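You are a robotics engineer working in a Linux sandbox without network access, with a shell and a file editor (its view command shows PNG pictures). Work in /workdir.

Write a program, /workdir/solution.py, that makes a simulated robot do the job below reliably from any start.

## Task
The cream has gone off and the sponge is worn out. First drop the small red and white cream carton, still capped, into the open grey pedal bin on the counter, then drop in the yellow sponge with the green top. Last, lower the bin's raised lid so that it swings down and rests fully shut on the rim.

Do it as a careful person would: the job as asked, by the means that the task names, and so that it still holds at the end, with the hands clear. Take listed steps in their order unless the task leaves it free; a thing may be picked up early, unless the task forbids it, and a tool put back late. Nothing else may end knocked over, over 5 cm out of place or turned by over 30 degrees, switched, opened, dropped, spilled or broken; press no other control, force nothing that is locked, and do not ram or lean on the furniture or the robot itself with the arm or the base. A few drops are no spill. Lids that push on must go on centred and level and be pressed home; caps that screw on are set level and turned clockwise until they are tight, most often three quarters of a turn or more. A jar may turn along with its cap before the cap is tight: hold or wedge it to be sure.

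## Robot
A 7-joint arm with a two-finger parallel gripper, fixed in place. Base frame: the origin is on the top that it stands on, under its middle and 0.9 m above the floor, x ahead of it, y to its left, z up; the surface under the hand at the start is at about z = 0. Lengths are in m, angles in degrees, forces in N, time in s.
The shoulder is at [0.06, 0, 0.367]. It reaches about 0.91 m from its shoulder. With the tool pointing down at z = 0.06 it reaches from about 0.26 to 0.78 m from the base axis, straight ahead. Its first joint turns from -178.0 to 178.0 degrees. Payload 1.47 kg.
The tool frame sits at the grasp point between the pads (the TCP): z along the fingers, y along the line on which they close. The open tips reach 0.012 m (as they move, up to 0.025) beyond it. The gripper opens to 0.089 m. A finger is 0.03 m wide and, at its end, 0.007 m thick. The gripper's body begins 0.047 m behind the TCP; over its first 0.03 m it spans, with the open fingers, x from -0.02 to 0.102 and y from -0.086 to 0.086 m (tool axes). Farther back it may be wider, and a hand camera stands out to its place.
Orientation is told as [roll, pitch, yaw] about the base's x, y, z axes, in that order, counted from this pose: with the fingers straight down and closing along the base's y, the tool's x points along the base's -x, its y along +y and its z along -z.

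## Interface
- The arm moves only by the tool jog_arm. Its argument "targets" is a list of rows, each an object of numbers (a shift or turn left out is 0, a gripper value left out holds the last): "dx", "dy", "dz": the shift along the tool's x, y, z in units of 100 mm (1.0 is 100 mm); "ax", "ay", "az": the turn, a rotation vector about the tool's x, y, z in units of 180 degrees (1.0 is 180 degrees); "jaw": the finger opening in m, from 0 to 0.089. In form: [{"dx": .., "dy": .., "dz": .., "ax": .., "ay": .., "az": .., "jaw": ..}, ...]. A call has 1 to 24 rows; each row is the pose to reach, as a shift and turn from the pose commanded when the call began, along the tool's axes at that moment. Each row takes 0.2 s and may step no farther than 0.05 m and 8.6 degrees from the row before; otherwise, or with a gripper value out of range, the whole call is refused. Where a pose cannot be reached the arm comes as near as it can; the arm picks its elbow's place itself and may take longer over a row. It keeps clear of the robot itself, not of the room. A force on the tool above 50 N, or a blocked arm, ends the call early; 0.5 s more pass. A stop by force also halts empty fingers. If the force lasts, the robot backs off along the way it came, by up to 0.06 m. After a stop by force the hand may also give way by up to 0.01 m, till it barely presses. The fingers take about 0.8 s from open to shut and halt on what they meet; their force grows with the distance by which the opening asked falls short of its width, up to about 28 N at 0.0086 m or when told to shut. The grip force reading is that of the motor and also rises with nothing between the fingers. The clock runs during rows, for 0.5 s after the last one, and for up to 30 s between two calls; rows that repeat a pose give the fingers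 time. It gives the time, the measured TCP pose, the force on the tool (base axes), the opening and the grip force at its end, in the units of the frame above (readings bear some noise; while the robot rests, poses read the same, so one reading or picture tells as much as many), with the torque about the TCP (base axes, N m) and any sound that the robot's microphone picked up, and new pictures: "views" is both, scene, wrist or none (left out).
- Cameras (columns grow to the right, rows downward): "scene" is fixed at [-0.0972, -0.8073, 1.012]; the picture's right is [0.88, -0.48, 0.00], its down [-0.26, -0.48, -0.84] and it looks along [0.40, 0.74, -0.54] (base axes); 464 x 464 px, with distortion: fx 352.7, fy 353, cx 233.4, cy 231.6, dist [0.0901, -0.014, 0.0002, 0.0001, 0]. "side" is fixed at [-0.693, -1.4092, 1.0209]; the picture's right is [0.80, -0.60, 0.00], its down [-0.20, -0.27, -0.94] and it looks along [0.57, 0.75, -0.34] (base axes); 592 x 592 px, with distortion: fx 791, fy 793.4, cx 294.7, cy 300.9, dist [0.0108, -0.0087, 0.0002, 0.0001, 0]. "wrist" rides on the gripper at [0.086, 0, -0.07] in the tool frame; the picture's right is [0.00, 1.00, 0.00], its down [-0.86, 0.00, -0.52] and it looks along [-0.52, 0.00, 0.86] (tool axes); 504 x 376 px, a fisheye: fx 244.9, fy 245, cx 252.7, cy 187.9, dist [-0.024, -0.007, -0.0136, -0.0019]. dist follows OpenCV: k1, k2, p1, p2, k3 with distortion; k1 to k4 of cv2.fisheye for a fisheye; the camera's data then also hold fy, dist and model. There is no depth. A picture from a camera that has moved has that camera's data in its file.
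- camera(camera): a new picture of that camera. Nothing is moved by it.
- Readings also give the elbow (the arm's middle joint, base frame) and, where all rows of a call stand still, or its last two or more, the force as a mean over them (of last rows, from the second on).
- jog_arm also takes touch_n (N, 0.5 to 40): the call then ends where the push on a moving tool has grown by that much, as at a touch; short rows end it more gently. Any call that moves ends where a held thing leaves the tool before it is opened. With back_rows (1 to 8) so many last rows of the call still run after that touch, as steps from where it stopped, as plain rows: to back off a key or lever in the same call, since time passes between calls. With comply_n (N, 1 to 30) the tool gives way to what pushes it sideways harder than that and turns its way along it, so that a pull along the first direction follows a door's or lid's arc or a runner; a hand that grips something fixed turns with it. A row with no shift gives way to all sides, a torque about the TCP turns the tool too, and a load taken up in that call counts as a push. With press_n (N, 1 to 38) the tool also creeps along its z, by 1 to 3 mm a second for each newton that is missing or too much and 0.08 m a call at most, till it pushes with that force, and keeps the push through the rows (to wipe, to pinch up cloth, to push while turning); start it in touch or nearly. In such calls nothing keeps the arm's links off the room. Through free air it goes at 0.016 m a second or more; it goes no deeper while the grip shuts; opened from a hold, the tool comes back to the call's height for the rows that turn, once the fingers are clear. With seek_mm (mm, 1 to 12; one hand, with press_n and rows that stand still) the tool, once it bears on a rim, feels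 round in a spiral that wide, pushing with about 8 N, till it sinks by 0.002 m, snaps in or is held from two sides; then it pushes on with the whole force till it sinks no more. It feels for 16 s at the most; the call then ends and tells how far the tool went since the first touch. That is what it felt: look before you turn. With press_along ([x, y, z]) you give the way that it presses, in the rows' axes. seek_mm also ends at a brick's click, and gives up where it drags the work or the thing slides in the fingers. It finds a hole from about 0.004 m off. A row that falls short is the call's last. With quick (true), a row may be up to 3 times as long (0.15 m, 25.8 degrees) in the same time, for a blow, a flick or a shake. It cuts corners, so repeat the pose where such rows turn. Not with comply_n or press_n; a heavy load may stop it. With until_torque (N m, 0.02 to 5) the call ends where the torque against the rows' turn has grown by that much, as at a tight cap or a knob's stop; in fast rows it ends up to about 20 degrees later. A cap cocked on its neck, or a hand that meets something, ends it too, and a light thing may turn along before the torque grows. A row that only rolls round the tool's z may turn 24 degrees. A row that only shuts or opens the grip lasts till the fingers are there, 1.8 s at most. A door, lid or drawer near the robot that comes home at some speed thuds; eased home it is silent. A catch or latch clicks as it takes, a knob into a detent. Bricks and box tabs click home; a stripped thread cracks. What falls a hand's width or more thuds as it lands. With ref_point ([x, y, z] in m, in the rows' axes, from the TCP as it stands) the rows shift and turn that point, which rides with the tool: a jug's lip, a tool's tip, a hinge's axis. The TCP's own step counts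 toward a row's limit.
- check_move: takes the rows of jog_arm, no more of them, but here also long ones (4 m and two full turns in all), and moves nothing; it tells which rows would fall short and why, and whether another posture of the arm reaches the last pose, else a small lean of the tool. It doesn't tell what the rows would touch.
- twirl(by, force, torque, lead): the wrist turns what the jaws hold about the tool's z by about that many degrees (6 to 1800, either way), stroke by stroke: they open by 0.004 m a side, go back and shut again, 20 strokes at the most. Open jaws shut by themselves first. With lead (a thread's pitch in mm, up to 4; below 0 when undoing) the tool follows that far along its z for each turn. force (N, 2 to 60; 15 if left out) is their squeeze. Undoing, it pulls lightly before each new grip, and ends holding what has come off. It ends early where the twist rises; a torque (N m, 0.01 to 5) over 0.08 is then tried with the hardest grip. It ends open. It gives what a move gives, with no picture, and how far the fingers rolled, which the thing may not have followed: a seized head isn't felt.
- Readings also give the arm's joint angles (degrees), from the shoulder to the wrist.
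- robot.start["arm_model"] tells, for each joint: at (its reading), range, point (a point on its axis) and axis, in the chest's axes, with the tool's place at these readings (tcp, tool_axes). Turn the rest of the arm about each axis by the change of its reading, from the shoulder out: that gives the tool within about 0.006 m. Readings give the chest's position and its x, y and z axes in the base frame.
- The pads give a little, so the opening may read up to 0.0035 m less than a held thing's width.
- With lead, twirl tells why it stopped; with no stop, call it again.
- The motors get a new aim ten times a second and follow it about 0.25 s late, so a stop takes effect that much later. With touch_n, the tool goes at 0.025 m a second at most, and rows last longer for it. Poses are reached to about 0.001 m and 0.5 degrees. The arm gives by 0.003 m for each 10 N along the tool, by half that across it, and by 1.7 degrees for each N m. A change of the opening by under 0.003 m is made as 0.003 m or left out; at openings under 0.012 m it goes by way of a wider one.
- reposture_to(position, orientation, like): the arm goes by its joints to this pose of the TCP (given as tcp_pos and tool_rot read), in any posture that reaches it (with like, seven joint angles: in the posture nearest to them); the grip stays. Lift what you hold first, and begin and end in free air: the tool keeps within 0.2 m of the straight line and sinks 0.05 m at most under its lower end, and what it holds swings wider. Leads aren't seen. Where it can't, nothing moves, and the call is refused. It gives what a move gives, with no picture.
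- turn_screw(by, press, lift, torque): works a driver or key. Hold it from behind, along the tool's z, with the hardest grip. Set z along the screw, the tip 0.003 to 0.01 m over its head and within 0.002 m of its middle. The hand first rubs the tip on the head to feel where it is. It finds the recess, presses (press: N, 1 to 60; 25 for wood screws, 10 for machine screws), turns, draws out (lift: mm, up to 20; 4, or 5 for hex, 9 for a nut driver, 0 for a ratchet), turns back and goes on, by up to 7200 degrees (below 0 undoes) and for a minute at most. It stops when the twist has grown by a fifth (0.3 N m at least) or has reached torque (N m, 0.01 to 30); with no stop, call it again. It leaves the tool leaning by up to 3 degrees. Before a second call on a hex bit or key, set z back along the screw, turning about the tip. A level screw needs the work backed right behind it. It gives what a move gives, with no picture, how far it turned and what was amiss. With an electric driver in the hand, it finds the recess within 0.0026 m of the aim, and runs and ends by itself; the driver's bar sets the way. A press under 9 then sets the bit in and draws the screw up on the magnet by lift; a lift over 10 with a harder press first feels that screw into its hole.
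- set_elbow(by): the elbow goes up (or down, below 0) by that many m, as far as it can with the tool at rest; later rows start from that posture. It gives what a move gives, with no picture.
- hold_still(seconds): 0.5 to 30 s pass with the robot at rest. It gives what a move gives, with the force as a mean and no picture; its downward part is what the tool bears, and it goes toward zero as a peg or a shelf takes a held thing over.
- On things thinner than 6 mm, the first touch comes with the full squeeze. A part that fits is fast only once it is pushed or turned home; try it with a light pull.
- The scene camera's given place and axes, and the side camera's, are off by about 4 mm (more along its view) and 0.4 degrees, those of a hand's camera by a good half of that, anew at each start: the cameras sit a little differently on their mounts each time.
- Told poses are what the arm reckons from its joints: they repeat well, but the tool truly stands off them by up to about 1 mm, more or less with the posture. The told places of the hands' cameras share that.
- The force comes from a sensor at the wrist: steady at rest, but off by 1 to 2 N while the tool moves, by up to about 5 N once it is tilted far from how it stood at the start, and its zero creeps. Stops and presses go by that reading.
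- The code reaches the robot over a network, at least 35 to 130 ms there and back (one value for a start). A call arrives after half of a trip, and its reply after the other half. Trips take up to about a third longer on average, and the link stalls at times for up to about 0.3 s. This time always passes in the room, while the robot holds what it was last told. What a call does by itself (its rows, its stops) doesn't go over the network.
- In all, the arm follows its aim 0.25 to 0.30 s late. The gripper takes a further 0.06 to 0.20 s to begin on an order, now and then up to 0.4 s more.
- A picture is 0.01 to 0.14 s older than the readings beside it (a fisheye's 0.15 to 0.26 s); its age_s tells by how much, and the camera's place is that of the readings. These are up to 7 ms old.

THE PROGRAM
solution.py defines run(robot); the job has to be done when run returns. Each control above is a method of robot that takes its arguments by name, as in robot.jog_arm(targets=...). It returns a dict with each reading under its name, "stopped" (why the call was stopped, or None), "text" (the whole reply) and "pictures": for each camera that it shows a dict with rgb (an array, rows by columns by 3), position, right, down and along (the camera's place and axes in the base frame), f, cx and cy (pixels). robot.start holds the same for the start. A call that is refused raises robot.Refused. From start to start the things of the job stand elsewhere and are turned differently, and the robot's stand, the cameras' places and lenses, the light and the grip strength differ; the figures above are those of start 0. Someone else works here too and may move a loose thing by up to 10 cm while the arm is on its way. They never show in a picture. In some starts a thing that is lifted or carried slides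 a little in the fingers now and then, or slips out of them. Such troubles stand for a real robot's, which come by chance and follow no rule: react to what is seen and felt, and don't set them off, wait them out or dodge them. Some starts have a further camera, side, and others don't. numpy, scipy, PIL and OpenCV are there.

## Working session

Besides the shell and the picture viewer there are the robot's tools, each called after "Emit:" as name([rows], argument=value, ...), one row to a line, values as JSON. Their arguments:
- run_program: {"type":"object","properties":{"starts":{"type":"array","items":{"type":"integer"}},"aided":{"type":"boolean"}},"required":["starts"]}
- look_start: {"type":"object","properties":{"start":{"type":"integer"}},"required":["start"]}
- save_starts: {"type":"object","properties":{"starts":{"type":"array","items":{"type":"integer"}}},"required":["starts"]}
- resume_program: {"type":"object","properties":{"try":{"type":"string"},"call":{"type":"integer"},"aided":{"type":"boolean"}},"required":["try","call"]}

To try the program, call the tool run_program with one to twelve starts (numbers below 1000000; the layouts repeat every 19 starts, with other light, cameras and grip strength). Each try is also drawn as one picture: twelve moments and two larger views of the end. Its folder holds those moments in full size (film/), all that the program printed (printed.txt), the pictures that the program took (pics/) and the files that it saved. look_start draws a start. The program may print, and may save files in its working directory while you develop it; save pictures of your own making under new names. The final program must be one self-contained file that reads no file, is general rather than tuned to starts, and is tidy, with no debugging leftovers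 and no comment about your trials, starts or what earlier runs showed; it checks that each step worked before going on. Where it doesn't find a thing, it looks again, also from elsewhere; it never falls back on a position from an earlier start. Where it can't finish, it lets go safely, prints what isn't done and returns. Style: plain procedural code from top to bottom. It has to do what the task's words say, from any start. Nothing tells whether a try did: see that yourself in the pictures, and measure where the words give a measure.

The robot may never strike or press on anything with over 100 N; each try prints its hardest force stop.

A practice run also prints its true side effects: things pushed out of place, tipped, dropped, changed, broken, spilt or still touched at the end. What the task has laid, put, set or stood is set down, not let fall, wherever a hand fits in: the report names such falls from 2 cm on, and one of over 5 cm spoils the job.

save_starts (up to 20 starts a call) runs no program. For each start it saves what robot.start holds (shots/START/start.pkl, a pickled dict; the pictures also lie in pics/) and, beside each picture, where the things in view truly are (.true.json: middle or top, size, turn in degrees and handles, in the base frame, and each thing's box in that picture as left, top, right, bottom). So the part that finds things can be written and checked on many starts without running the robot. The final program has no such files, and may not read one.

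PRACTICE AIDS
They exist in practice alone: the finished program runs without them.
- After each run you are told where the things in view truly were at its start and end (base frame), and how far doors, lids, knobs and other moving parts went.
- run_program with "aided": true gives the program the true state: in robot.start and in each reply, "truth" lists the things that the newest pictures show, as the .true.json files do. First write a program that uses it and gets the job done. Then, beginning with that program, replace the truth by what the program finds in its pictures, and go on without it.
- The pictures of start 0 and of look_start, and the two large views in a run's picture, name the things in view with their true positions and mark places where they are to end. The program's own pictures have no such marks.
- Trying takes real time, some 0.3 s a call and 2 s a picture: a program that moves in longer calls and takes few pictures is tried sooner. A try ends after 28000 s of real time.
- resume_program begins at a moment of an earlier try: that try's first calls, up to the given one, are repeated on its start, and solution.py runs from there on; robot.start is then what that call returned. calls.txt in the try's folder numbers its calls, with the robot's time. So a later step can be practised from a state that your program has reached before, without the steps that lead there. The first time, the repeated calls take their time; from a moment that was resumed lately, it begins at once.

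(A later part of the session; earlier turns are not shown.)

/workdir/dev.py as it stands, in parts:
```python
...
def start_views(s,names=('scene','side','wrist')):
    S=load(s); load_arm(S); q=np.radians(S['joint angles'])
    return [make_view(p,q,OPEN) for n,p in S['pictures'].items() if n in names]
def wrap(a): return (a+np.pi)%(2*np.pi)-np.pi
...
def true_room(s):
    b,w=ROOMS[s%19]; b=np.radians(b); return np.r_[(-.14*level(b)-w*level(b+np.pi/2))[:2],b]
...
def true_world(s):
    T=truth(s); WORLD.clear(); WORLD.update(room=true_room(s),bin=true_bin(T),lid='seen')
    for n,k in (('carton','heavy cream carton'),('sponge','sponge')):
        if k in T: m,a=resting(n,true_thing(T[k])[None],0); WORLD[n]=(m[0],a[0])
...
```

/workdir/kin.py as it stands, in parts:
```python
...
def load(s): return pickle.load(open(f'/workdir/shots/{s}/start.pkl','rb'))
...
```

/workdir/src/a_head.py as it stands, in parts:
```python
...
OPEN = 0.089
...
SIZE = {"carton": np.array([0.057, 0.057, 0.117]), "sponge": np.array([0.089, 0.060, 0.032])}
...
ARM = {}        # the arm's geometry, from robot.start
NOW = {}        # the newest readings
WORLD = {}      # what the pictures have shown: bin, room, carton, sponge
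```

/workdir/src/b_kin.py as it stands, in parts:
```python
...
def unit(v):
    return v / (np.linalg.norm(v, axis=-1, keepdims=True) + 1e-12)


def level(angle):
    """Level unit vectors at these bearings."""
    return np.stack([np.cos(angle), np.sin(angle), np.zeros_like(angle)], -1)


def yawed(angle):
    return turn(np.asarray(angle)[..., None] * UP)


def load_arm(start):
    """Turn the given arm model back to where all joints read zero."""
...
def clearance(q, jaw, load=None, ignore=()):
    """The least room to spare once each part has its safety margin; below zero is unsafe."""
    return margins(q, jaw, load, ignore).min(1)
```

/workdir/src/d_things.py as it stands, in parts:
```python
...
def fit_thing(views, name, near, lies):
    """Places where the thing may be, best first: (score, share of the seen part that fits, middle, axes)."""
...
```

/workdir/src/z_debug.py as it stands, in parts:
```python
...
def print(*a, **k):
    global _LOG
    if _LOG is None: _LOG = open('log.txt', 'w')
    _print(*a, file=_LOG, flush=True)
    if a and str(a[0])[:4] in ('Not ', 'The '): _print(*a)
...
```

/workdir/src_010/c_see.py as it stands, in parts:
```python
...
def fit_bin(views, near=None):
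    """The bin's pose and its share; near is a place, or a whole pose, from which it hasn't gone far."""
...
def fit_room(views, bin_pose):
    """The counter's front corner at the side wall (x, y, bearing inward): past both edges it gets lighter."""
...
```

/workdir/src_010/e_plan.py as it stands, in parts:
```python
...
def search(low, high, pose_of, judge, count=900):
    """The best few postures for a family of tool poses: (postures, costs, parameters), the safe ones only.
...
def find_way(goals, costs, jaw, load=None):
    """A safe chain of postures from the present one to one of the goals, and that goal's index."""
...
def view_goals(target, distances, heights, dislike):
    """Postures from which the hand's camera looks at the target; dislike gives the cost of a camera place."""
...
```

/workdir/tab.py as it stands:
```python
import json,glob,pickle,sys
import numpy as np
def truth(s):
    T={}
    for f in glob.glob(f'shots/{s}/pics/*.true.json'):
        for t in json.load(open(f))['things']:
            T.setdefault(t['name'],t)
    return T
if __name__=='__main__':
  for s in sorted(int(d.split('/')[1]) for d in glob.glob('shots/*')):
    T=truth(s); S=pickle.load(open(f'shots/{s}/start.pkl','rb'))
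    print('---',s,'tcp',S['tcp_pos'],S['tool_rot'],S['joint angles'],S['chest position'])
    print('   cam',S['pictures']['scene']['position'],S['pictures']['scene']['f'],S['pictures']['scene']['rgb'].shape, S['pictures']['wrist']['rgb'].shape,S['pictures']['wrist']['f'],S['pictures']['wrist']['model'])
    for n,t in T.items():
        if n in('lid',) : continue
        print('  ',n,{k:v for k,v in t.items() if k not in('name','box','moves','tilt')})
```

Emit:
run_program(starts=[59,60,61,62,63,64,65,67], aided=true)

```text
start 59: the program ran to its end; ended at 155 s after 61 calls; force stops 0; side effects: none; picture: runs/013_start59/film.png
truly, at the start (base frame, m): heavy cream carton middle [0.248, 0.314, 0.067], turned -162.0 degrees; pedal bin middle [0.478, 0.219, 0.173], turned 89.0 degrees; sponge middle [0.362, -0.033, 0.016]; pedal bin lid middle [0.33, 0.222, 0.474], turned to 94.0 degrees (shut 0.0, open 94.0)
truly, at the end (base frame, m): heavy cream carton middle [0.475, 0.239, 0.091], turned 115.0 degrees; pedal bin middle [0.478, 0.219, 0.173], turned 89.0 degrees; sponge middle [0.485, 0.16, 0.069]; pedal bin lid middle [0.479, 0.219, 0.363], turned to -0.0 degrees (shut 0.0, open 94.0)
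truly, parts that move: pedal bin lid turns from 0 (shut) to 94 (open) degrees: 94 at the start, -0 to 94 on the way, -0 at the end; dial turns from 0 (shut) to 355 (open) degrees: 0 at the start, 0 to 0 on the way, 0 at the end; pedal turns from 0 (shut) to 6 (open) degrees: -0 at the start, -0 to -0 on the way, -0 at the end
The carton and the sponge are in the bin and its lid is shut.

start 60: the program ran to its end; ended at 144 s after 55 calls; force stops 0; side effects: none; picture: runs/013_start60/film.png
truly, at the start (base frame, m): heavy cream carton middle [0.147, -0.205, 0.067], turned 153.0 degrees; pedal bin middle [0.198, -0.588, 0.173], turned 12.0 degrees; sponge middle [0.023, -0.212, 0.016]; pedal bin lid middle [0.167, -0.443, 0.474], turned to 94.0 degrees (shut 0.0, open 94.0); lid middle [0.6, -0.246, 0.357], turned -82.0 degrees; cinnamon jar middle [0.6, -0.246, 0.312], turned -82.0 degrees; lid middle [0.612, -0.305, 0.357], turned -82.0 degrees
truly, at the end (base frame, m): heavy cream carton middle [0.25, -0.616, 0.09], turned 155.0 degrees; pedal bin middle [0.198, -0.588, 0.173], turned 12.0 degrees; sponge middle [0.16, -0.538, 0.057]; pedal bin lid middle [0.198, -0.589, 0.363], turned to -0.0 degrees (shut 0.0, open 94.0)
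truly, parts that move: pedal bin lid turns from 0 (shut) to 94 (open) degrees: 94 at the start, -0 to 94 on the way, -0 at the end; dial turns from 0 (shut) to 355 (open) degrees: 0 at the start, 0 to 0 on the way, 0 at the end; dish cupboard drawer slides from 0 (shut) to 465 (open) mm: -0 at the start, -0 to -0 on the way, -0 at the end; slow cooker dial turns from 0 (shut) to 180 (open) degrees: 0 at the start, 0 to 0 on the way, 0 at the end; pedal turns from 0 (shut) to 6 (open) degrees: -0 at the start, -0 to -0 on the way, -0 at the end
The carton and the sponge are in the bin and its lid is shut.

start 61: the program ran to its end; ended at 143 s after 56 calls; force stops 0; side effects: none; picture: runs/013_start61/film.png
truly, at the start (base frame, m): heavy cream carton middle [0.375, 0.133, 0.067], turned -12.0 degrees; pedal bin middle [0.661, 0.215, 0.173], turned 159.0 degrees; sponge middle [0.531, -0.009, 0.016]; pedal bin lid middle [0.608, 0.077, 0.474], turned to 94.0 degrees (shut 0.0, open 94.0); lid middle [0.375, 0.133, 0.131], turned -12.0 degrees
truly, at the end (base frame, m): heavy cream carton middle [0.689, 0.166, 0.052], turned -116.0 degrees; pedal bin middle [0.661, 0.215, 0.173], turned 159.0 degrees; sponge middle [0.632, 0.216, 0.04]; pedal bin lid middle [0.661, 0.216, 0.363], turned to -0.0 degrees (shut 0.0, open 94.0)
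truly, parts that move: pedal bin lid turns from 0 (shut) to 94 (open) degrees: 94 at the start, -0 to 94 on the way, -0 at the end; dish cupboard drawer slides from 0 (shut) to 465 (open) mm: -0 at the start, -0 to -0 on the way, -0 at the end; pedal turns from 0 (shut) to 6 (open) degrees: -0 at the start, -0 to -0 on the way, -0 at the end; dial turns from 0 (shut) to 355 (open) degrees: 0 at the start, 0 to 0 on the way, 0 at the end
The carton and the sponge are in the bin and its lid is shut.

start 62: the program ran to its end; ended at 149 s after 61 calls; force stops 0; side effects: none; picture: runs/013_start62/film.png
truly, at the start (base frame, m): heavy cream carton middle [0.032, 0.339, 0.067], turned -2.0 degrees; pedal bin middle [0.335, 0.668, 0.173], turned -134.0 degrees; sponge middle [0.303, 0.167, 0.016]; pedal bin lid middle [0.442, 0.565, 0.474], turned to 94.0 degrees (shut 0.0, open 94.0)
truly, at the end (base frame, m): heavy cream carton middle [0.344, 0.686, 0.091], turned -67.0 degrees; pedal bin middle [0.335, 0.668, 0.173], turned -134.0 degrees; sponge middle [0.316, 0.615, 0.071]; pedal bin lid middle [0.334, 0.668, 0.363], turned to -0.0 degrees (shut 0.0, open 94.0)
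truly, parts that move: pedal bin lid turns from 0 (shut) to 94 (open) degrees: 94 at the start, -0 to 94 on the way, -0 at the end; dish cupboard drawer slides from 0 (shut) to 465 (open) mm: -0 at the start, -0 to -0 on the way, -0 at the end; slow cooker dial turns from 0 (shut) to 180 (open) degrees: 0 at the start, 0 to 0 on the way, 0 at the end; pedal turns from 0 (shut) to 6 (open) degrees: -0 at the start, -0 to -0 on the way, -0 at the end; dial turns from 0 (shut) to 355 (open) degrees: 0 at the start, 0 to 0 on the way, 0 at the end
The carton and the sponge are in the bin and its lid is shut.

start 63: the program ran to its end; ended at 165 s after 66 calls; force stops 0; side effects: none; picture: runs/013_start63/film.png
truly, at the start (base frame, m): heavy cream carton middle [0.247, -0.213, 0.067], turned -148.0 degrees; pedal bin middle [0.25, -0.5, 0.173], turned 90.0 degrees; sponge middle [0.067, -0.586, 0.016]; pedal bin lid middle [0.102, -0.5, 0.474], turned to 94.0 degrees (shut 0.0, open 94.0); lid middle [0.6, -0.196, 0.357], turned -82.0 degrees; cinnamon jar middle [0.6, -0.196, 0.312], turned -82.0 degrees
truly, at the end (base frame, m): heavy cream carton middle [0.221, -0.55, 0.089], turned 63.0 degrees; pedal bin middle [0.25, -0.5, 0.173], turned 90.0 degrees; sponge middle [0.246, -0.43, 0.072]; pedal bin lid middle [0.251, -0.5, 0.363], turned to -0.0 degrees (shut 0.0, open 94.0)
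truly, parts that move: pedal bin lid turns from 0 (shut) to 94 (open) degrees: 94 at the start, -0 to 94 on the way, -0 at the end; dial turns from 0 (shut) to 355 (open) degrees: 0 at the start, 0 to 0 on the way, 0 at the end; pedal turns from 0 (shut) to 6 (open) degrees: -0 at the start, -0 to -0 on the way, -0 at the end
The carton and the sponge are in the bin and its lid is shut.

start 64: the program ran to its end; ended at 147 s after 61 calls; force stops 0; side effects: none; picture: runs/013_start64/film.png
truly, at the start (base frame, m): heavy cream carton middle [0.067, 0.255, 0.067], turned -122.0 degrees; pedal bin middle [0.26, 0.559, 0.173], turned 44.0 degrees; sponge middle [0.308, 0.184, 0.016]; pedal bin lid middle [0.157, 0.665, 0.474], turned to 94.0 degrees (shut 0.0, open 94.0)
truly, at the end (base frame, m): heavy cream carton middle [0.242, 0.61, 0.087], turned -170.0 degrees; pedal bin middle [0.26, 0.559, 0.173], turned 44.0 degrees; sponge middle [0.278, 0.484, 0.072]; pedal bin lid middle [0.261, 0.558, 0.363], turned to -0.0 degrees (shut 0.0, open 94.0)
truly, parts that move: pedal bin lid turns from 0 (shut) to 94 (open) degrees: 94 at the start, -0 to 94 on the way, -0 at the end; pedal turns from 0 (shut) to 6 (open) degrees: -0 at the start, -0 to -0 on the way, -0 at the end; dish cupboard drawer slides from 0 (shut) to 465 (open) mm: -0 at the start, -0 to -0 on the way, -0 at the end; slow cooker dial turns from 0 (shut) to 180 (open) degrees: 0 at the start, 0 to 0 on the way, 0 at the end; dial turns from 0 (shut) to 355 (open) degrees: 0 at the start, 0 to 0 on the way, 0 at the end
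The carton and the sponge are in the bin and its lid is shut.

start 65: the program ran to its end; ended at 148 s after 59 calls; force stops 0; side effects: none; picture: runs/013_start65/film.png
truly, at the start (base frame, m): heavy cream carton middle [0.431, 0.062, 0.067], turned 83.0 degrees; pedal bin middle [0.542, -0.191, 0.173], turned -50.0 degrees; sponge middle [0.317, -0.252, 0.016]; pedal bin lid middle [0.655, -0.096, 0.474], turned to 94.0 degrees (shut 0.0, open 94.0); lid middle [0.563, 0.285, 0.357], turned -37.0 degrees; lid middle [0.613, 0.252, 0.357], turned -37.0 degrees; cinnamon jar middle [0.563, 0.285, 0.312], turned -37.0 degrees
truly, at the end (base frame, m): heavy cream carton middle [0.551, -0.197, 0.091], turned -52.0 degrees; pedal bin middle [0.542, -0.191, 0.173], turned -50.0 degrees; sponge middle [0.474, -0.177, 0.072]; pedal bin lid middle [0.541, -0.192, 0.363], turned to -0.0 degrees (shut 0.0, open 94.0)
truly, parts that move: pedal bin lid turns from 0 (shut) to 94 (open) degrees: 94 at the start, -0 to 94 on the way, -0 at the end; dial turns from 0 (shut) to 355 (open) degrees: 0 at the start, 0 to 0 on the way, 0 at the end; pedal turns from 0 (shut) to 6 (open) degrees: -0 at the start, -0 to -0 on the way, -0 at the end; dish cupboard drawer slides from 0 (shut) to 465 (open) mm: -0 at the start, -0 to -0 on the way, -0 at the end; kitchen scale tare button slides from 0 (shut) to 2 (open) mm: -0 at the start, -0 to -0 on the way, -0 at the end
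The carton and the sponge are in the bin and its lid is shut.

start 67: the program ran to its end; ended at 150 s after 58 calls; force stops 0; side effects: none; picture: runs/013_start67/film.png
truly, at the start (base frame, m): heavy cream carton middle [0.351, -0.301, 0.067], turned -3.0 degrees; pedal bin middle [0.218, -0.61, 0.173], turned -100.0 degrees; sponge middle [0.002, -0.522, 0.016]; pedal bin lid middle [0.364, -0.635, 0.474], turned to 94.0 degrees (shut 0.0, open 94.0); lid middle [0.6, -0.246, 0.357], turned -82.0 degrees; cinnamon jar middle [0.6, -0.246, 0.312], turned -82.0 degrees; lid middle [0.612, -0.305, 0.357], turned -82.0 degrees
truly, at the end (base frame, m): heavy cream carton middle [0.264, -0.641, 0.086], turned -28.0 degrees; pedal bin middle [0.218, -0.61, 0.173], turned -100.0 degrees; sponge middle [0.16, -0.647, 0.057]; pedal bin lid middle [0.217, -0.61, 0.363], turned to -0.0 degrees (shut 0.0, open 94.0); lid middle [0.612, -0.305, 0.357], turned -82.0 degrees; lid middle [0.6, -0.246, 0.357], turned -82.0 degrees; dial middle [0.626, -0.374, 0.31], turned to 0.0 degrees (shut 0.0, open 355.0); nutmeg jar middle [0.612, -0.305, 0.312], turned -82.0 degrees
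truly, parts that move: pedal bin lid turns from 0 (shut) to 94 (open) degrees: 94 at the start, -0 to 94 on the way, -0 at the end; dial turns from 0 (shut) to 355 (open) degrees: 0 at the start, 0 to 0 on the way, 0 at the end; pedal turns from 0 (shut) to 6 (open) degrees: -0 at the start, -0 to -0 on the way, -0 at the end; dish cupboard drawer slides from 0 (shut) to 465 (open) mm: -0 at the start, -0 to -0 on the way, -0 at the end
The carton and the sponge are in the bin and its lid is shut.
```

```bash
cd /workdir; for s in 59 60 61 62 63 64 65 67; do echo "== $s"; grep "FAKE\|# carton\|# sponge\|# bin\|stopped\|SWIVEL" runs/013_start$s/log.txt | sed -n '/FAKE/,$p' | head -14| sed "s/', '.*'\]/'/" | cut -c1-130 ; done
```

```text
== 59
FAKE SHIFT carton [-0.008 -0.1    0.   ]
   # carton ['6.26 1.00 [0.249 0.313 0.059] yaw 17 up [0. 0. 1.]' 0.35 err [ 1. -1. -8.] yaw -162.0
   # carton ['4.66 0.94 [0.248 0.314 0.059] yaw 18 up [0. 0. 1.]' 0.35 err [ 0. -0. -8.] yaw -162.0
FAKE SHIFT bin [ 0.038 -0.07   0.   ] back -0.039734624696769284
   # bin [0.475 0.222 3.171 1.641] [ 0.74 -0.03] err [-3.  3.] 2.7
   # bin [0.475 0.22  3.184 1.641] [0.66 0.53] err [-3.  1.] 3.4
FAKE SHIFT sponge [-0.039  0.092  0.   ]
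   # sponge ['3.94 0.98 [ 0.359 -0.028  0.016] yaw 141 up [0. 0. 1.]' 0.35 err [-3.  5.  0.] yaw 
   # sponge ['5.10 0.99 [ 0.358 -0.03   0.016] yaw 141 up [0. 0. 1.]' 0.35 err [-4.  3.  0.] yaw 
   # bin [0.474 0.221 3.182 1.641] [0.66 0.58] err [-4.  2.] 3.3
   # bin [0.48  0.219 3.067 1.641] [0.55 0.58] err [ 2. -0.] -3.2
   # bin [0.487 0.217 3.077 1.641] [0.52 0.32] err [ 9. -2.] -2.7
   # bin [0.479 0.217 3.105 0.   ] [0.86 0.96] err [ 1. -2.] -1.1
== 60
FAKE SHIFT carton [-0.018 -0.098  0.   ]
   # carton ['4.64 0.95 [ 0.148 -0.207  0.059] yaw -27 up [0. 0. 1.]' 0.35 err [ 1. -2. -8.] yaw 153.0
   # carton ['3.41 0.69 [ 0.15  -0.202  0.059] yaw 65 up [0. 0. 1.]' 0.35 err [ 3.  3. -8.] yaw 153.0
   # bin [ 0.201 -0.588  1.764  1.641] [0.66 0.37] err [ 3. -0.] -0.9
FAKE SHIFT sponge [ 0.054 -0.084  0.   ]
   # sponge ['4.48 0.92 [ 0.023 -0.216  0.016] yaw 7 up [0. 0. 1.]' 0.35 err [-0. -4.  0.] yaw 
   # sponge ['4.49 0.96 [ 0.021 -0.214  0.016] yaw 8 up [0. 0. 1.]' 0.35 err [-2. -2.  0.] yaw 
   # bin [ 0.197 -0.59   1.769  1.641] [0.67 0.51] err [-1. -2.] -0.6
   # bin [ 0.201 -0.591  1.782  1.641] [0.64 0.66] err [ 3. -3.] 0.1
   # bin [ 0.203 -0.586  1.737  1.641] [0.57 0.55] err [5. 2.] -2.5
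   # bin [ 0.203 -0.59   1.791  0.   ] [0.77 0.82] err [ 5. -2.] 0.6
== 61
FAKE SHIFT carton [-0.07  -0.072  0.   ]
   # carton ['3.78 0.84 [0.374 0.131 0.059] yaw -12 up [0. 0. 1.]' 0.35 err [-1. -2. -8.] yaw -12.0
   # carton ['4.89 0.93 [0.375 0.131 0.059] yaw -11 up [0. 0. 1.]' 0.35 err [-0. -2. -8.] yaw -12.0
   # bin [0.66  0.219 4.356 1.641] [0.71 0.55] err [-1.  4.] 0.6
FAKE SHIFT sponge [-0.078 -0.063  0.   ]
   # sponge ['5.45 0.98 [ 0.531 -0.011  0.016] yaw -12 up [0. 0. 1.]' 0.35 err [-0. -2.  0.] yaw 
   # sponge ['5.10 0.98 [ 0.534 -0.009  0.016] yaw 170 up [0. 0. 1.]' 0.35 err [ 3. -0.  0.] yaw 
   # bin [0.673 0.217 4.298 1.641] [0.69 0.49] err [12.  2.] -2.7
   # bin [0.662 0.214 4.345 1.641] [0.77 0.84] err [ 1. -1.] -0.1
   # bin [0.667 0.21  4.273 1.641] [0.43 0.35] err [ 6. -5.] -4.2
   # bin [0.664 0.214 4.382 0.   ] [0.79 0.82] err [ 3. -1.] 2.1
== 62
FAKE SHIFT carton [ 0.066 -0.076  0.   ]
   # carton ['3.44 0.68 [0.026 0.34  0.059] yaw -1 up [0. 0. 1.]' 0.35 err [-6.  1. -8.] yaw -2.0
   # carton ['4.61 0.88 [0.029 0.336 0.059] yaw -4 up [0. 0. 1.]' 0.35 err [-3. -3. -8.] yaw -2.0
FAKE SHIFT bin [ 0.029 -0.075  0.   ] back 0.0720068504712569
   # bin [0.333 0.669 5.516 1.641] [ 0.61 -0.04] err [-2.  1.] 0.1
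   # bin [0.333 0.668 5.521 1.641] [0.65 0.59] err [-2.  0.] 0.3
FAKE SHIFT sponge [-0.077  0.063  0.   ]
   # sponge ['4.85 0.97 [0.301 0.169 0.016] yaw 14 up [0. 0. 1.]' 0.35 err [-2.  2.  0.] yaw 
   # sponge ['5.04 0.98 [0.302 0.169 0.016] yaw 15 up [0. 0. 1.]' 0.35 err [-1.  2.  0.] yaw 
   # bin [0.335 0.668 5.518 1.641] [0.62 0.44] err [ 0. -0.] 0.2
   # bin [0.336 0.665 5.537 1.641] [0.81 0.93] err [ 1. -3.] 1.2
   # bin [0.343 0.662 5.516 1.641] [0.73 0.49] err [ 8. -6.] 0.0
   # bin [0.329 0.672 5.476 0.   ] [0.59 0.64] err [-6.  4.] -2.3
== 63
FAKE SHIFT carton [-0.072 -0.069  0.   ]
   # carton ['5.20 0.89 [ 0.246 -0.212  0.059] yaw 34 up [0. 0. 1.]' 0.35 err [-1.  1. -8.] yaw -148.0
   # carton ['4.84 0.93 [ 0.244 -0.216  0.059] yaw 31 up [0. 0. 1.]' 0.35 err [-3. -3. -8.] yaw -148.0
FAKE SHIFT bin [-0.053  0.06   0.   ] back 0.05316677214165182
   # bin [ 0.253 -0.503  3.133  1.641] [ 0.57 -0.05] err [ 3. -3.] -0.5
   # bin [ 0.253 -0.5    3.14   1.641] [0.56 0.52] err [ 3. -0.] -0.1
FAKE SHIFT sponge [ 0.049 -0.087  0.   ]
   # sponge ['6.25 1.00 [ 0.068 -0.591  0.016] yaw 91 up [0. 0. 1.]' 0.35 err [ 1. -5.  0.] yaw 
   # sponge ['5.31 1.00 [ 0.066 -0.583  0.016] yaw 93 up [0. 0. 1.]' 0.35 err [-1.  3.  0.] yaw 
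   # bin [ 0.25  -0.505  3.13   1.641] [0.67 0.5 ] err [ 0. -5.] -0.7
   # bin [ 0.249 -0.498  3.145  1.641] [0.71 0.8 ] err [-1.  2.] 0.2
   # bin [ 0.251 -0.503  3.128  1.641] [0.44 0.32] err [ 1. -3.] -0.8
   # bin [ 0.25  -0.501  3.141  0.   ] [0.69 0.82] err [-0. -1.] -0.0
== 64
FAKE SHIFT carton [-0.09   0.044  0.   ]
   # carton ['3.82 0.84 [0.071 0.253 0.059] yaw 59 up [0. 0. 1.]' 0.35 err [ 4. -2. -8.] yaw -122.0
   # carton ['5.19 0.95 [0.067 0.253 0.059] yaw 58 up [0. 0. 1.]' 0.35 err [-0. -2. -8.] yaw -122.0
FAKE SHIFT bin [-0.077 -0.023  0.   ] back 0.03725465738245104
   # bin [0.259 0.555 2.341 1.641] [ 0.65 -0.05] err [-1. -4.] 0.1
   # bin [0.256 0.56  2.304 1.641] [0.57 0.58] err [-4.  1.] -2.0
FAKE SHIFT sponge [-0.079  0.061  0.   ]
   # sponge ['5.95 1.00 [0.31  0.184 0.016] yaw 18 up [0. 0. 1.]' 0.35 err [2. 0. 0.] yaw 
   # sponge ['5.10 0.99 [0.311 0.185 0.016] yaw 19 up [0. 0. 1.]' 0.35 err [3. 1. 0.] yaw 
   # bin [0.257 0.559 2.366 1.641] [0.67 0.52] err [-3. -0.] 1.5
   # bin [0.264 0.561 2.345 1.641] [0.7  0.82] err [4. 2.] 0.3
   # bin [0.25  0.568 2.376 1.641] [0.57 0.23] err [-10.   9.] 2.2
   # bin [0.26  0.562 2.352 0.   ] [0.67 0.8 ] err [-0.  3.] 0.8
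== 65
FAKE SHIFT carton [-0.078 -0.063  0.   ]
   # carton ['4.99 0.93 [0.428 0.06  0.059] yaw -6 up [0. 0. 1.]' 0.35 err [-3. -2. -8.] yaw 83.0
   # carton ['4.91 0.93 [0.43  0.061 0.059] yaw -6 up [0. 0. 1.]' 0.35 err [-1. -1. -8.] yaw 83.0
FAKE SHIFT bin [-0.058  0.055  0.   ] back -0.010657452813636142
   # bin [ 0.544 -0.199  0.718  1.641] [ 0.73 -0.03] err [ 2. -8.] 1.1
   # bin [ 0.544 -0.191  0.663  1.641] [0.68 0.56] err [2. 0.] -2.0
FAKE SHIFT sponge [-0.099 -0.013  0.   ]
   # sponge ['5.66 1.00 [ 0.319 -0.252  0.016] yaw 138 up [0. 0. 1.]' 0.35 err [2. 0. 0.] yaw 
   # sponge ['5.07 0.97 [ 0.322 -0.253  0.016] yaw 137 up [0. 0. 1.]' 0.35 err [ 5. -1.  0.] yaw 
   # bin [ 0.54  -0.199  0.686  1.641] [0.68 0.59] err [-2. -8.] -0.7
   # bin [ 0.544 -0.195  0.71   1.641] [0.76 0.78] err [ 2. -4.] 0.7
   # bin [ 0.553 -0.185  0.75   1.641] [0.43 0.36] err [11.  6.] 3.0
   # bin [ 0.542 -0.194  0.67   0.   ] [0.95 1.  ] err [ 0. -3.] -1.6
== 67
FAKE SHIFT carton [ 0.057 -0.082  0.   ]
   # carton ['3.75 0.76 [ 0.35  -0.297  0.059] yaw 85 up [0. 0. 1.]' 0.35 err [-1.  4. -8.] yaw -3.0
   # carton ['4.92 0.96 [ 0.355 -0.301  0.059] yaw -2 up [0. 0. 1.]' 0.35 err [ 4. -0. -8.] yaw -3.0
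FAKE SHIFT bin [-0.026  0.076  0.   ] back -0.03691145021677453
   # bin [ 0.216 -0.609  6.117  1.641] [ 0.9  -0.08] err [-2.  1.] 0.5
   # bin [ 0.215 -0.61   6.107  1.641] [0.83 0.69] err [-3.  0.] -0.1
FAKE SHIFT sponge [-0.098  0.018  0.   ]
   # sponge ['3.33 0.90 [ 0.007 -0.524  0.016] yaw 22 up [0. 0. 1.]' 0.35 err [ 5. -2.  0.] yaw 
   # sponge ['5.01 0.99 [ 0.002 -0.521  0.016] yaw 20 up [0. 0. 1.]' 0.35 err [-0.  1.  0.] yaw 
   # bin [ 0.218 -0.611  6.118  1.641] [0.79 0.68] err [-0. -1.] 0.5
   # bin [ 0.22  -0.61   6.115  1.641] [0.73 0.75] err [2. 0.] 0.4
   # bin [ 0.22  -0.604  6.096  1.641] [0.5  0.46] err [2. 6.] -0.7
   # bin [ 0.22  -0.608  6.128  0.   ] [0.87 0.86] err [2. 2.] 1.1
```

Emit:
save_starts(starts=[200,201,202,203,204,205,206,207,208,209,210,211,212,213,214,215,216,217,218,219])

```text
shots/200: start.pkl, pics/000_scene.true.json, pics/000_wrist.true.json, pics/000_side.true.json
shots/201: start.pkl, pics/000_scene.true.json, pics/000_wrist.true.json, pics/000_side.true.json
shots/202: start.pkl, pics/000_scene.true.json, pics/000_wrist.true.json, pics/000_side.true.json
shots/203: start.pkl, pics/000_scene.true.json, pics/000_wrist.true.json, pics/000_side.true.json
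shots/204: start.pkl, pics/000_scene.true.json, pics/000_wrist.true.json, pics/000_side.true.json
shots/205: start.pkl, pics/000_scene.true.json, pics/000_wrist.true.json, pics/000_side.true.json
shots/206: start.pkl, pics/000_scene.true.json, pics/000_wrist.true.json, pics/000_side.true.json
shots/207: start.pkl, pics/000_scene.true.json, pics/000_wrist.true.json, pics/000_side.true.json
shots/208: start.pkl, pics/000_scene.true.json, pics/000_wrist.true.json, pics/000_side.true.json
shots/209: start.pkl, pics/000_scene.true.json, pics/000_wrist.true.json, pics/000_side.true.json
shots/210: start.pkl, pics/000_scene.true.json, pics/000_wrist.true.json, pics/000_side.true.json
shots/211: start.pkl, pics/000_scene.true.json, pics/000_wrist.true.json, pics/000_side.true.json
shots/212: start.pkl, pics/000_scene.true.json, pics/000_wrist.true.json, pics/000_side.true.json
shots/213: start.pkl, pics/000_scene.true.json, pics/000_wrist.true.json, pics/000_side.true.json
shots/214: start.pkl, pics/000_scene.true.json, pics/000_wrist.true.json, pics/000_side.true.json
shots/215: start.pkl, pics/000_scene.true.json, pics/000_wrist.true.json, pics/000_side.true.json
shots/216: start.pkl, pics/000_scene.true.json, pics/000_wrist.true.json, pics/000_side.true.json
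shots/217: start.pkl, pics/000_scene.true.json, pics/000_wrist.true.json, pics/000_side.true.json
shots/218: start.pkl, pics/000_scene.true.json, pics/000_wrist.true.json, pics/000_side.true.json
shots/219: start.pkl, pics/000_scene.true.json, pics/000_wrist.true.json, pics/000_side.true.json
```

Emit:
save_starts(starts=[220,221,222,223,224,225,226,227,228,229,230,231,232,233,234,235,236,237,238,239])

```text
shots/220: start.pkl, pics/000_scene.true.json, pics/000_wrist.true.json, pics/000_side.true.json
shots/221: start.pkl, pics/000_scene.true.json, pics/000_wrist.true.json, pics/000_side.true.json
shots/222: start.pkl, pics/000_scene.true.json, pics/000_wrist.true.json, pics/000_side.true.json
shots/223: start.pkl, pics/000_scene.true.json, pics/000_wrist.true.json, pics/000_side.true.json
shots/224: start.pkl, pics/000_scene.true.json, pics/000_wrist.true.json, pics/000_side.true.json
shots/225: start.pkl, pics/000_scene.true.json, pics/000_wrist.true.json, pics/000_side.true.json
shots/226: start.pkl, pics/000_scene.true.json, pics/000_wrist.true.json, pics/000_side.true.json
shots/227: start.pkl, pics/000_scene.true.json, pics/000_wrist.true.json, pics/000_side.true.json
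shots/228: start.pkl, pics/000_scene.true.json, pics/000_wrist.true.json, pics/000_side.true.json
shots/229: start.pkl, pics/000_scene.true.json, pics/000_wrist.true.json
shots/230: start.pkl, pics/000_scene.true.json, pics/000_wrist.true.json, pics/000_side.true.json
shots/231: start.pkl, pics/000_scene.true.json, pics/000_wrist.true.json, pics/000_side.true.json
shots/232: start.pkl, pics/000_scene.true.json, pics/000_wrist.true.json, pics/000_side.true.json
shots/233: start.pkl, pics/000_scene.true.json, pics/000_wrist.true.json, pics/000_side.true.json
shots/234: start.pkl, pics/000_scene.true.json, pics/000_wrist.true.json, pics/000_side.true.json
shots/235: start.pkl, pics/000_scene.true.json, pics/000_wrist.true.json, pics/000_side.true.json
shots/236: start.pkl, pics/000_scene.true.json, pics/000_wrist.true.json, pics/000_side.true.json
shots/237: start.pkl, pics/000_scene.true.json, pics/000_wrist.true.json, pics/000_side.true.json
shots/238: start.pkl, pics/000_scene.true.json, pics/000_wrist.true.json, pics/000_side.true.json
shots/239: start.pkl, pics/000_scene.true.json, pics/000_wrist.true.json
```

Emit:
save_starts(starts=[240,241,242,243,244,245,246,247,248,249,250,251,252,253,254,255,256])

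```text
shots/240: start.pkl, pics/000_scene.true.json, pics/000_wrist.true.json, pics/000_side.true.json
shots/241: start.pkl, pics/000_scene.true.json, pics/000_wrist.true.json, pics/000_side.true.json
shots/242: start.pkl, pics/000_scene.true.json, pics/000_wrist.true.json, pics/000_side.true.json
shots/243: start.pkl, pics/000_scene.true.json, pics/000_wrist.true.json, pics/000_side.true.json
shots/244: start.pkl, pics/000_scene.true.json, pics/000_wrist.true.json, pics/000_side.true.json
shots/245: start.pkl, pics/000_scene.true.json, pics/000_wrist.true.json, pics/000_side.true.json
shots/246: start.pkl, pics/000_scene.true.json, pics/000_wrist.true.json, pics/000_side.true.json
shots/247: start.pkl, pics/000_scene.true.json, pics/000_wrist.true.json, pics/000_side.true.json
shots/248: start.pkl, pics/000_scene.true.json, pics/000_wrist.true.json, pics/000_side.true.json
shots/249: start.pkl, pics/000_scene.true.json, pics/000_wrist.true.json, pics/000_side.true.json
shots/250: start.pkl, pics/000_scene.true.json, pics/000_wrist.true.json, pics/000_side.true.json
shots/251: start.pkl, pics/000_scene.true.json, pics/000_wrist.true.json, pics/000_side.true.json
shots/252: start.pkl, pics/000_scene.true.json, pics/000_wrist.true.json, pics/000_side.true.json
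shots/253: start.pkl, pics/000_scene.true.json, pics/000_wrist.true.json, pics/000_side.true.json
shots/254: start.pkl, pics/000_scene.true.json, pics/000_wrist.true.json, pics/000_side.true.json
shots/255: start.pkl, pics/000_scene.true.json, pics/000_wrist.true.json, pics/000_side.true.json
shots/256: start.pkl, pics/000_scene.true.json, pics/000_wrist.true.json, pics/000_side.true.json
```

```bash
cd /workdir && cat > t9.py <<'EOF'
from dev import *
for s in range(200+int(sys.argv[1]),257,2):
    true_world(s); TW=dict(WORLD); WORLD.clear(); views=start_views(s)
    pose,share=fit_bin(views); b=TW['bin']
    o='%d L%d n%d bin sh %.2f err %s %.0f lid %.0f/%.0f wall %.2f'%(s,s%19,len(views),share,((pose-b)[:2]*1000).round(),np.degrees(wrap(pose[2]-b[2])),np.degrees(pose[3]),np.degrees(b[3]),(b[:2]-TW['room'][:2])@level(TW['room'][2]+np.pi/2)[:2])
    WORLD.update(bin=pose,lid='seen'); r=fit_room(views,pose)[0]; WORLD['room']=r
    o+=' room %s %.1f'%(((r-TW['room'])[:2]*1000).round(),np.degrees(wrap(r[2]-TW['room'][2])))
    for n in SIZE:
        res=fit_thing(views,n,None,[0])
        if res and res[0][0]>=.15 and res[0][1]>=.2: o+=' %s %s %.2f'%(n[:2],((res[0][2]-TW[n][0])[:2]*1000).round() if n in TW else 'unseen',res[0][1])
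        else: o+=' %s none'%n[:2]
    print(o,flush=True)
EOF
export OMP_NUM_THREADS=1 OPENBLAS_NUM_THREADS=1; (timeout 550 python3 t9.py 0 > o0.txt 2>&1 &  timeout 550 python3 t9.py 1 > o1.txt 2>&1; wait); cat o0.txt o1.txt | sort -k2.2n
```

```text
200 L10 n3 bin sh 0.51 err [-1. -3.] 4 lid 94/94 wall 0.19 room [-20.   0.] -0.0 ca [0. 1.] 0.60 sp [4. 2.] 0.85
201 L11 n3 bin sh 0.63 err [2. 2.] -1 lid 94/94 wall 0.13 room [1. 2.] 0.1 ca [-1.  4.] 0.76 sp [-3.  0.] 0.97
202 L12 n3 bin sh 0.65 err [-2. -3.] -1 lid 94/94 wall 0.18 room [-10.  -0.] -0.0 ca [-2. -4.] 0.77 sp [-0.  1.] 0.93
203 L13 n3 bin sh 0.72 err [ 4. -3.] -0 lid 94/94 wall 0.27 room [-40.   1.] -0.1 ca [ 2. -0.] 0.80 sp [2. 3.] 0.75
204 L14 n3 bin sh 0.65 err [-4. -6.] -0 lid 94/94 wall 0.21 room [-38.  -1.] -0.4 ca [ 1. -4.] 0.65 sp [ 0. -2.] 0.92
205 L15 n3 bin sh 0.55 err [-3. -0.] 1 lid 94/94 wall 0.17 room [-50.   5.] -0.0 ca [ 1. -2.] 0.86 sp [-1. -1.] 0.81
206 L16 n3 bin sh 0.69 err [-2.  2.] -0 lid 94/94 wall 0.21 room [-36.   5.] 0.4 ca [-1.  0.] 0.86 sp [-3.  3.] 0.93
207 L17 n3 bin sh 0.50 err [-13.   4.] -85 lid 94/94 wall 0.27 room [ 8. -8.] -1.0 ca [-19.  13.] 0.65 sp [-9. 10.] 0.80
208 L18 n3 bin sh 0.70 err [ 2. -2.] 1 lid 94/94 wall 0.14 room [21. -5.] 0.7 ca [ 1. -3.] 0.87 sp [4. 1.] 0.95
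209 L0 n3 bin sh 0.60 err [-2.  2.] -1 lid 94/94 wall 0.26 room [0. 3.] 0.5 ca [-0.  0.] 0.62 sp [-1.  1.] 0.90
210 L1 n3 bin sh 0.66 err [-2.  4.] -1 lid 94/94 wall 0.28 room [-11.   6.] -0.2 ca [-3.  0.] 0.80 sp [-4.  3.] 0.95
211 L2 n3 bin sh 0.52 err [-0. -2.] -0 lid 94/94 wall 0.22 room [-5. -6.] -0.6 ca [ 2. -7.] 0.68 sp [ 1. -3.] 0.94
212 L3 n3 bin sh 0.71 err [-1. -4.] 0 lid 94/94 wall 0.21 room [ -2. -12.] 0.6 ca [-1. -4.] 0.85 sp [-1. -3.] 0.91
213 L4 n3 bin sh 0.74 err [8. 1.] -0 lid 94/94 wall 0.14 room [23. 11.] 1.8 ca [ 6. -2.] 0.41 sp [ 7. -1.] 0.91
214 L5 n3 bin sh 0.63 err [10.  4.] 0 lid 94/94 wall 0.14 room [-0. -5.] -0.5 ca [1. 1.] 0.92 sp [-0.  1.] 0.94
215 L6 n3 bin sh 0.56 err [-0.  4.] -0 lid 94/94 wall 0.25 room [90.  0.] -0.0 ca [4. 1.] 0.75 sp [1. 1.] 0.83
216 L7 n3 bin sh 0.63 err [-6.  1.] 0 lid 94/94 wall 0.22 room [ 2. -6.] 0.2 ca [-15.  11.] 0.71 sp [-8. -1.] 0.92
217 L8 n3 bin sh 0.68 err [-2. -3.] -0 lid 94/94 wall 0.23 room [-2. -3.] 0.2 ca [ 1. -2.] 0.73 sp [-3. -7.] 0.96
218 L9 n3 bin sh 0.68 err [-3. -1.] 1 lid 0/-0 wall 0.22 room [ 1. -1.] 0.2 ca [-3.  3.] 0.76 sp [ 1. -1.] 0.97
219 L10 n3 bin sh 0.60 err [1. 8.] 1 lid 94/94 wall 0.19 room [-50.  10.] -0.0 ca [3. 9.] 0.67 sp [1. 5.] 0.93
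220 L11 n3 bin sh 0.68 err [ 5. -2.] -2 lid 94/94 wall 0.13 room [-2. -5.] 0.2 ca [ 5. -1.] 0.82 sp [ 0. -3.] 0.91
221 L12 n3 bin sh 0.57 err [3. 4.] -0 lid 94/94 wall 0.18 room [9. 5.] -0.1 ca [4. 2.] 0.86 sp [-1.  3.] 0.92
222 L13 n3 bin sh 0.72 err [-5.  0.] -1 lid 94/94 wall 0.27 room [-2. 12.] -0.9 ca [-5. -1.] 0.84 sp [-8.  4.] 0.84
223 L14 n3 bin sh 0.61 err [-1. -3.] 1 lid 94/94 wall 0.21 room [13. -9.] 0.8 ca [ 2. -3.] 0.69 sp [-1. -2.] 0.91
224 L15 n3 bin sh 0.66 err [-2.  3.] 0 lid 94/94 wall 0.17 room [-24.   5.] 0.1 ca [2. 0.] 0.82 sp [-3.  4.] 0.98
225 L16 n3 bin sh 0.49 err [ 1. -2.] 1 lid 94/94 wall 0.21 room [ 3. -5.] 0.7 ca [-0. -5.] 0.72 sp [ 6. -1.] 0.81
226 L17 n3 bin sh 0.76 err [-1. -5.] 1 lid 94/94 wall 0.27 room [ 20. -32.] -0.1 ca [-8. -2.] 0.78 sp [-2. -3.] 0.93
227 L18 n3 bin sh 0.65 err [ 3. -3.] 1 lid 94/94 wall 0.14 room [ 0. -0.] 0.0 ca [-1. -5.] 0.78 sp [-3.  1.] 0.90
228 L0 n3 bin sh 0.46 err [-0.  2.] 2 lid 94/94 wall 0.26 room [ 5. -5.] 1.5 ca [2. 2.] 0.62 sp [-1.  7.] 0.62
229 L1 n2 bin sh 0.76 err [ -5. -16.] 1 lid 94/94 wall 0.28 room [ 7. -5.] -0.4 ca [-4. -7.] 0.75 sp [-0. -1.] 0.64
230 L2 n3 bin sh 0.60 err [-2. -2.] 0 lid 94/94 wall 0.22 room [-1. -1.] -0.1 ca [-2.  2.] 0.74 sp [ 0. -3.] 0.94
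231 L3 n3 bin sh 0.70 err [ 1. -0.] -0 lid 94/94 wall 0.21 room [-5.  0.] -0.0 ca [-1. -3.] 0.89 sp [0. 0.] 0.91
232 L4 n3 bin sh 0.76 err [-8. -6.] 0 lid 94/94 wall 0.14 room [ -9. -11.] -0.4 ca [-6. -8.] 0.75 sp [-3. -0.] 0.89
233 L5 n3 bin sh 0.71 err [2. 1.] -0 lid 94/94 wall 0.14 room [  1. -11.] -1.5 ca [0. 2.] 0.88 sp [1. 1.] 0.93
234 L6 n3 bin sh 0.74 err [ -2. -10.] 1 lid 94/94 wall 0.25 room [ 6. -3.] 0.3 ca [ 0. -8.] 0.91 sp [ 3. -4.] 0.75
235 L7 n3 bin sh 0.66 err [-3.  2.] -5 lid 94/94 wall 0.22 room [ 38. -41.] -1.2 ca [-1. 11.] 0.57 sp [1. 0.] 0.85
236 L8 n3 bin sh 0.75 err [0. 3.] 1 lid 94/94 wall 0.23 room [-21. -19.] -0.1 ca [4. 4.] 0.78 sp [2. 3.] 0.97
237 L9 n3 bin sh 0.80 err [-3.  1.] 0 lid 0/-0 wall 0.22 room [3. 5.] 0.1 ca [-1.  2.] 0.87 sp [-3.  0.] 0.97
238 L10 n3 bin sh 0.70 err [5. 2.] -0 lid 94/94 wall 0.19 room [-46.   1.] -0.0 ca [8. 2.] 0.82 sp [10.  4.] 0.71
239 L11 n2 bin sh 0.57 err [-1. -2.] -0 lid 94/94 wall 0.13 room [-10.   2.] 0.7 ca [-6. -2.] 0.78 sp [-6.  2.] 0.92
240 L12 n3 bin sh 0.68 err [-2. -1.] -3 lid 94/94 wall 0.18 room [-3.  8.] -0.2 ca [-1.  2.] 0.75 sp [-2.  3.] 0.93
241 L13 n3 bin sh 0.73 err [-3. -2.] 1 lid 94/94 wall 0.27 room [-3. -3.] 0.8 ca [-3.  0.] 0.65 sp [-3. -2.] 0.95
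242 L14 n3 bin sh 0.78 err [-0. -4.] 0 lid 94/94 wall 0.21 room [-1.  2.] -0.1 ca [ 0. -5.] 0.78 sp [ 2. -0.] 0.97
243 L15 n3 bin sh 0.66 err [ 3. -3.] -2 lid 94/94 wall 0.17 room [-0.  1.] -0.0 ca [ 3. -1.] 0.82 sp [-0.  3.] 0.95
244 L16 n3 bin sh 0.68 err [-4. -2.] 1 lid 94/94 wall 0.21 room [-31.   4.] -0.4 ca [-3. -3.] 0.86 sp [-3.  1.] 0.87
245 L17 n3 bin sh 0.82 err [-1.  0.] -1 lid 94/94 wall 0.27 room [14. -6.] 0.9 ca [-4. -1.] 0.73 sp [ 0. -2.] 0.81
246 L18 n3 bin sh 0.69 err [ 3. -0.] 1 lid 94/94 wall 0.14 room [ 2. -4.] 1.2 ca [-1. -2.] 0.79 sp [1. 1.] 0.96
247 L0 n3 bin sh 0.49 err [-3. -8.] -3 lid 94/94 wall 0.26 room [3. 1.] 0.7 ca [ 1. -4.] 0.79 sp [ 2. -5.] 0.91
248 L1 n3 bin sh 0.76 err [-0.  3.] -0 lid 94/94 wall 0.28 room [ 9. 16.] -0.7 ca [-2.  1.] 0.72 sp [ 3. 11.] 0.65
249 L2 n3 bin sh 0.67 err [ 1. -3.] -1 lid 94/94 wall 0.22 room [-4. -2.] -0.5 ca [-1.  0.] 0.68 sp [-2. -0.] 0.99
250 L3 n3 bin sh 0.71 err [-7. -1.] -0 lid 94/94 wall 0.21 room [-5. -1.] 0.5 ca [-7. -2.] 0.76 sp [-7.  2.] 0.93
251 L4 n3 bin sh 0.56 err [ 8. -3.] -5 lid 94/94 wall 0.14 room [ 5. -5.] 0.0 ca [-1.  2.] 0.63 sp [0. 1.] 0.86
252 L5 n3 bin sh 0.47 err [-3. -5.] 0 lid 94/94 wall 0.14 room [  2. -11.] 2.3 ca [-5. -3.] 0.69 sp [-9. -2.] 0.75
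253 L6 n3 bin sh 0.68 err [ 0. -8.] 1 lid 94/94 wall 0.25 room [13. -7.] 0.5 ca [ 3. -5.] 0.83 sp [ 3. -9.] 0.84
254 L7 n3 bin sh 0.62 err [-2. -3.] -1 lid 94/94 wall 0.22 room [ 20. -30.] -0.3 ca [-13.  11.] 0.58 sp [-2. -3.] 0.82
255 L8 n3 bin sh 0.66 err [-1. -1.] 1 lid 94/94 wall 0.23 room [3. 3.] 0.2 ca [1. 1.] 0.65 sp [ 1. -2.] 0.95
256 L9 n3 bin sh 0.67 err [-2.  1.] -0 lid 0/-0 wall 0.22 room [7. 1.] 0.5 ca [-2.  4.] 0.81 sp [ 0. -3.] 0.98
```

```bash
cd /workdir && cat > t10.py <<'EOF'
from dev import *
import re
for d in sorted(glob.glob('runs/01[0-9]_*/log.txt')):
    s=int(re.search(r'start(\d+)',d).group(1)); rs=[np.array(re.search(r'\[(.*?)\]',l).group(1).split(),float) for l in open(d) if '# room' in l]
    t=true_room(s); print(s,[ (( (np.r_[(r-t)[:2],0]@yawed(t[2]))[:2]*1000).round().astype(int).tolist(), round(float(np.degrees(wrap(r[2]-t[2]))),1)) for r in rs], end=' | ')
print()
for s in range(200,219):
    S=load(s); load_arm(S); ARM['eye']=np.array([.086,0,-.07]); true_world(s); NOW['q']=np.radians(S['joint angles']); NOW['load']=None
    WORLD['lid']='unsure'; c0=clearance(NOW['q'],OPEN)[0]
    middle=np.r_[WORLD['bin'][:2],.37]; pose=WORLD['bin']
    def dislike(eye):
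        way = unit(eye - middle)
        return (1.5 * np.maximum(way @ level(pose[2]), 0) + 3 * np.maximum(way[:, 2] - 0.8, 0) + 4 * np.abs(np.linalg.norm(eye - middle, axis=1) - 0.42))
    o=[]
    for lid in ('unsure','seen'):
        WORLD['lid']=lid
        q,c,P=view_goals(middle,(.33,.6),(30,75),dislike); w,k=find_way(q,c,OPEN)
        o.append('%s %s'%(lid,'NOWAY' if w is None else 'c%.1f L%d el %.0f d %.2f'%(c[k],len(w)-1,np.degrees(P[k,1]),P[k,2])))
    print(s,s%19,'start clear %.3f'%c0,o,flush=True)
EOF
OMP_NUM_THREADS=1 timeout 550 python3 t10.py
```

```text
22 [([4, -14], 0.5), ([4, -14], 0.6)] | 38 [([5, -8], 0.8), ([1, 0], 0.1)] | 39 [([11, 11], 0.7), ([2, 15], 0.0)] | 40 [([5, 3], 0.1), ([2, 3], -0.3)] | 41 [([-10, -1], 0.1), ([-10, 0], -0.1)] | 43 [([-20, 1], -0.3), ([-18, 1], -0.1)] | 44 [([-11, 10], -2.7), ([2, 5], -0.5)] | 45 [([-33, 2], -0.1), ([-34, 2], -0.1)] | 46 [([2, 5], -0.3), ([4, 5], -0.2)] | 47 [([5, 0], 0.0), ([2, 3], -0.2)] | 48 [([-27, -7], 1.4), ([-34, -6], 0.8)] | 49 [([2, -1], 0.0), ([4, -3], 0.3)] | 22 [([4, -14], 0.5), ([3, -13], 0.5)] | 25 [([-6, 4], -0.3), ([-1, -6], 0.1)] | 40 [([5, 3], 0.1), ([2, 3], -0.4)] | 41 [([-10, -1], 0.1), ([-10, 0], 0.0)] | 44 [([-11, 10], -2.7), ([2, 5], -0.4)] | 47 [([5, 0], 0.0), ([2, 3], -0.1)] | 50 [([-5, -9], -0.1), ([-5, -5], -0.2)] | 51 [([1, -11], 0.7), ([0, -10], 0.6)] | 52 [([8, -11], 0.6), ([6, -10], 0.4)] | 53 [([5, -9], 0.9), ([4, -7], 0.8)] | 55 [([-37, 5], 0.1), ([-8, 3], 0.4)] | 56 [([-16, -12], 0.7), ([4, -7], 0.5)] | 57 [([-6, 8], 0.3), ([-6, 9], 0.1)] | 58 [([3, 10], -0.1), ([6, 9], 0.1)] | 59 [([0, 0], -0.0), ([0, 1], -0.1)] | 60 [([0, 5], 0.0), ([-1, 6], -0.2)] | 61 [([-6, -5], -0.4), ([-4, -1], -0.4)] | 62 [([-2, 5], 1.5), ([-5, 4], 0.7)] | 63 [([5, -5], 0.4), ([1, -4], 0.1)] | 64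 [([-2, 5], -0.0), ([-1, 4], 0.0)] | 65 [([0, 6], -0.5), ([1, 5], -0.4)] | 67 [([-51, 2], -0.1), ([-52, 2], -0.2)] | 
200 10 start clear 0.081 ['unsure c0.6 L1 el 30 d 0.45', 'seen c0.5 L1 el 35 d 0.43']
201 11 start clear 0.104 ['unsure c0.6 L1 el 50 d 0.47', 'seen c0.5 L1 el 44 d 0.42']
202 12 start clear -0.021 ['unsure c0.9 L2 el 43 d 0.43', 'seen c1.0 L2 el 52 d 0.48']
203 13 start clear 0.071 ['unsure c0.4 L1 el 30 d 0.43', 'seen c0.3 L1 el 39 d 0.42']
204 14 start clear 0.096 ['unsure c0.3 L1 el 31 d 0.44', 'seen c0.3 L1 el 38 d 0.42']
205 15 start clear -0.021 ['unsure c0.6 L1 el 38 d 0.45', 'seen c0.4 L1 el 44 d 0.42']
206 16 start clear -0.022 ['unsure c0.5 L1 el 53 d 0.47', 'seen c0.3 L1 el 45 d 0.43']
207 17 start clear 0.109 ['unsure c0.5 L1 el 52 d 0.48', 'seen c0.3 L1 el 53 d 0.42']
208 18 start clear -0.017 ['unsure c0.5 L1 el 48 d 0.48', 'seen c0.3 L1 el 49 d 0.42']
209 0 start clear -0.008 ['unsure c1.2 L1 el 30 d 0.44', 'seen c0.8 L1 el 53 d 0.42']
210 1 start clear 0.090 ['unsure c0.4 L1 el 30 d 0.44', 'seen c0.3 L1 el 33 d 0.43']
211 2 start clear 0.021 ['unsure c0.7 L2 el 30 d 0.44', 'seen c0.5 L1 el 31 d 0.41']
212 3 start clear 0.069 ['unsure c1.2 L1 el 53 d 0.47', 'seen c1.0 L1 el 43 d 0.42']
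213 4 start clear -0.014 ['unsure c0.9 L1 el 30 d 0.43', 'seen c0.6 L1 el 51 d 0.42']
214 5 start clear 0.108 ['unsure c0.9 L1 el 45 d 0.48', 'seen c0.5 L1 el 44 d 0.41']
215 6 start clear 0.082 ['unsure c0.3 L1 el 30 d 0.44', 'seen c0.3 L1 el 32 d 0.42']
216 7 start clear 0.107 ['unsure c0.4 L1 el 50 d 0.46', 'seen c0.3 L1 el 48 d 0.42']
217 8 start clear 0.055 ['unsure c0.3 L1 el 30 d 0.44', 'seen c0.3 L1 el 35 d 0.41']
218 9 start clear -0.052 ['unsure c1.4 L4 el 55 d 0.45', 'seen c0.4 L2 el 41 d 0.41']
```

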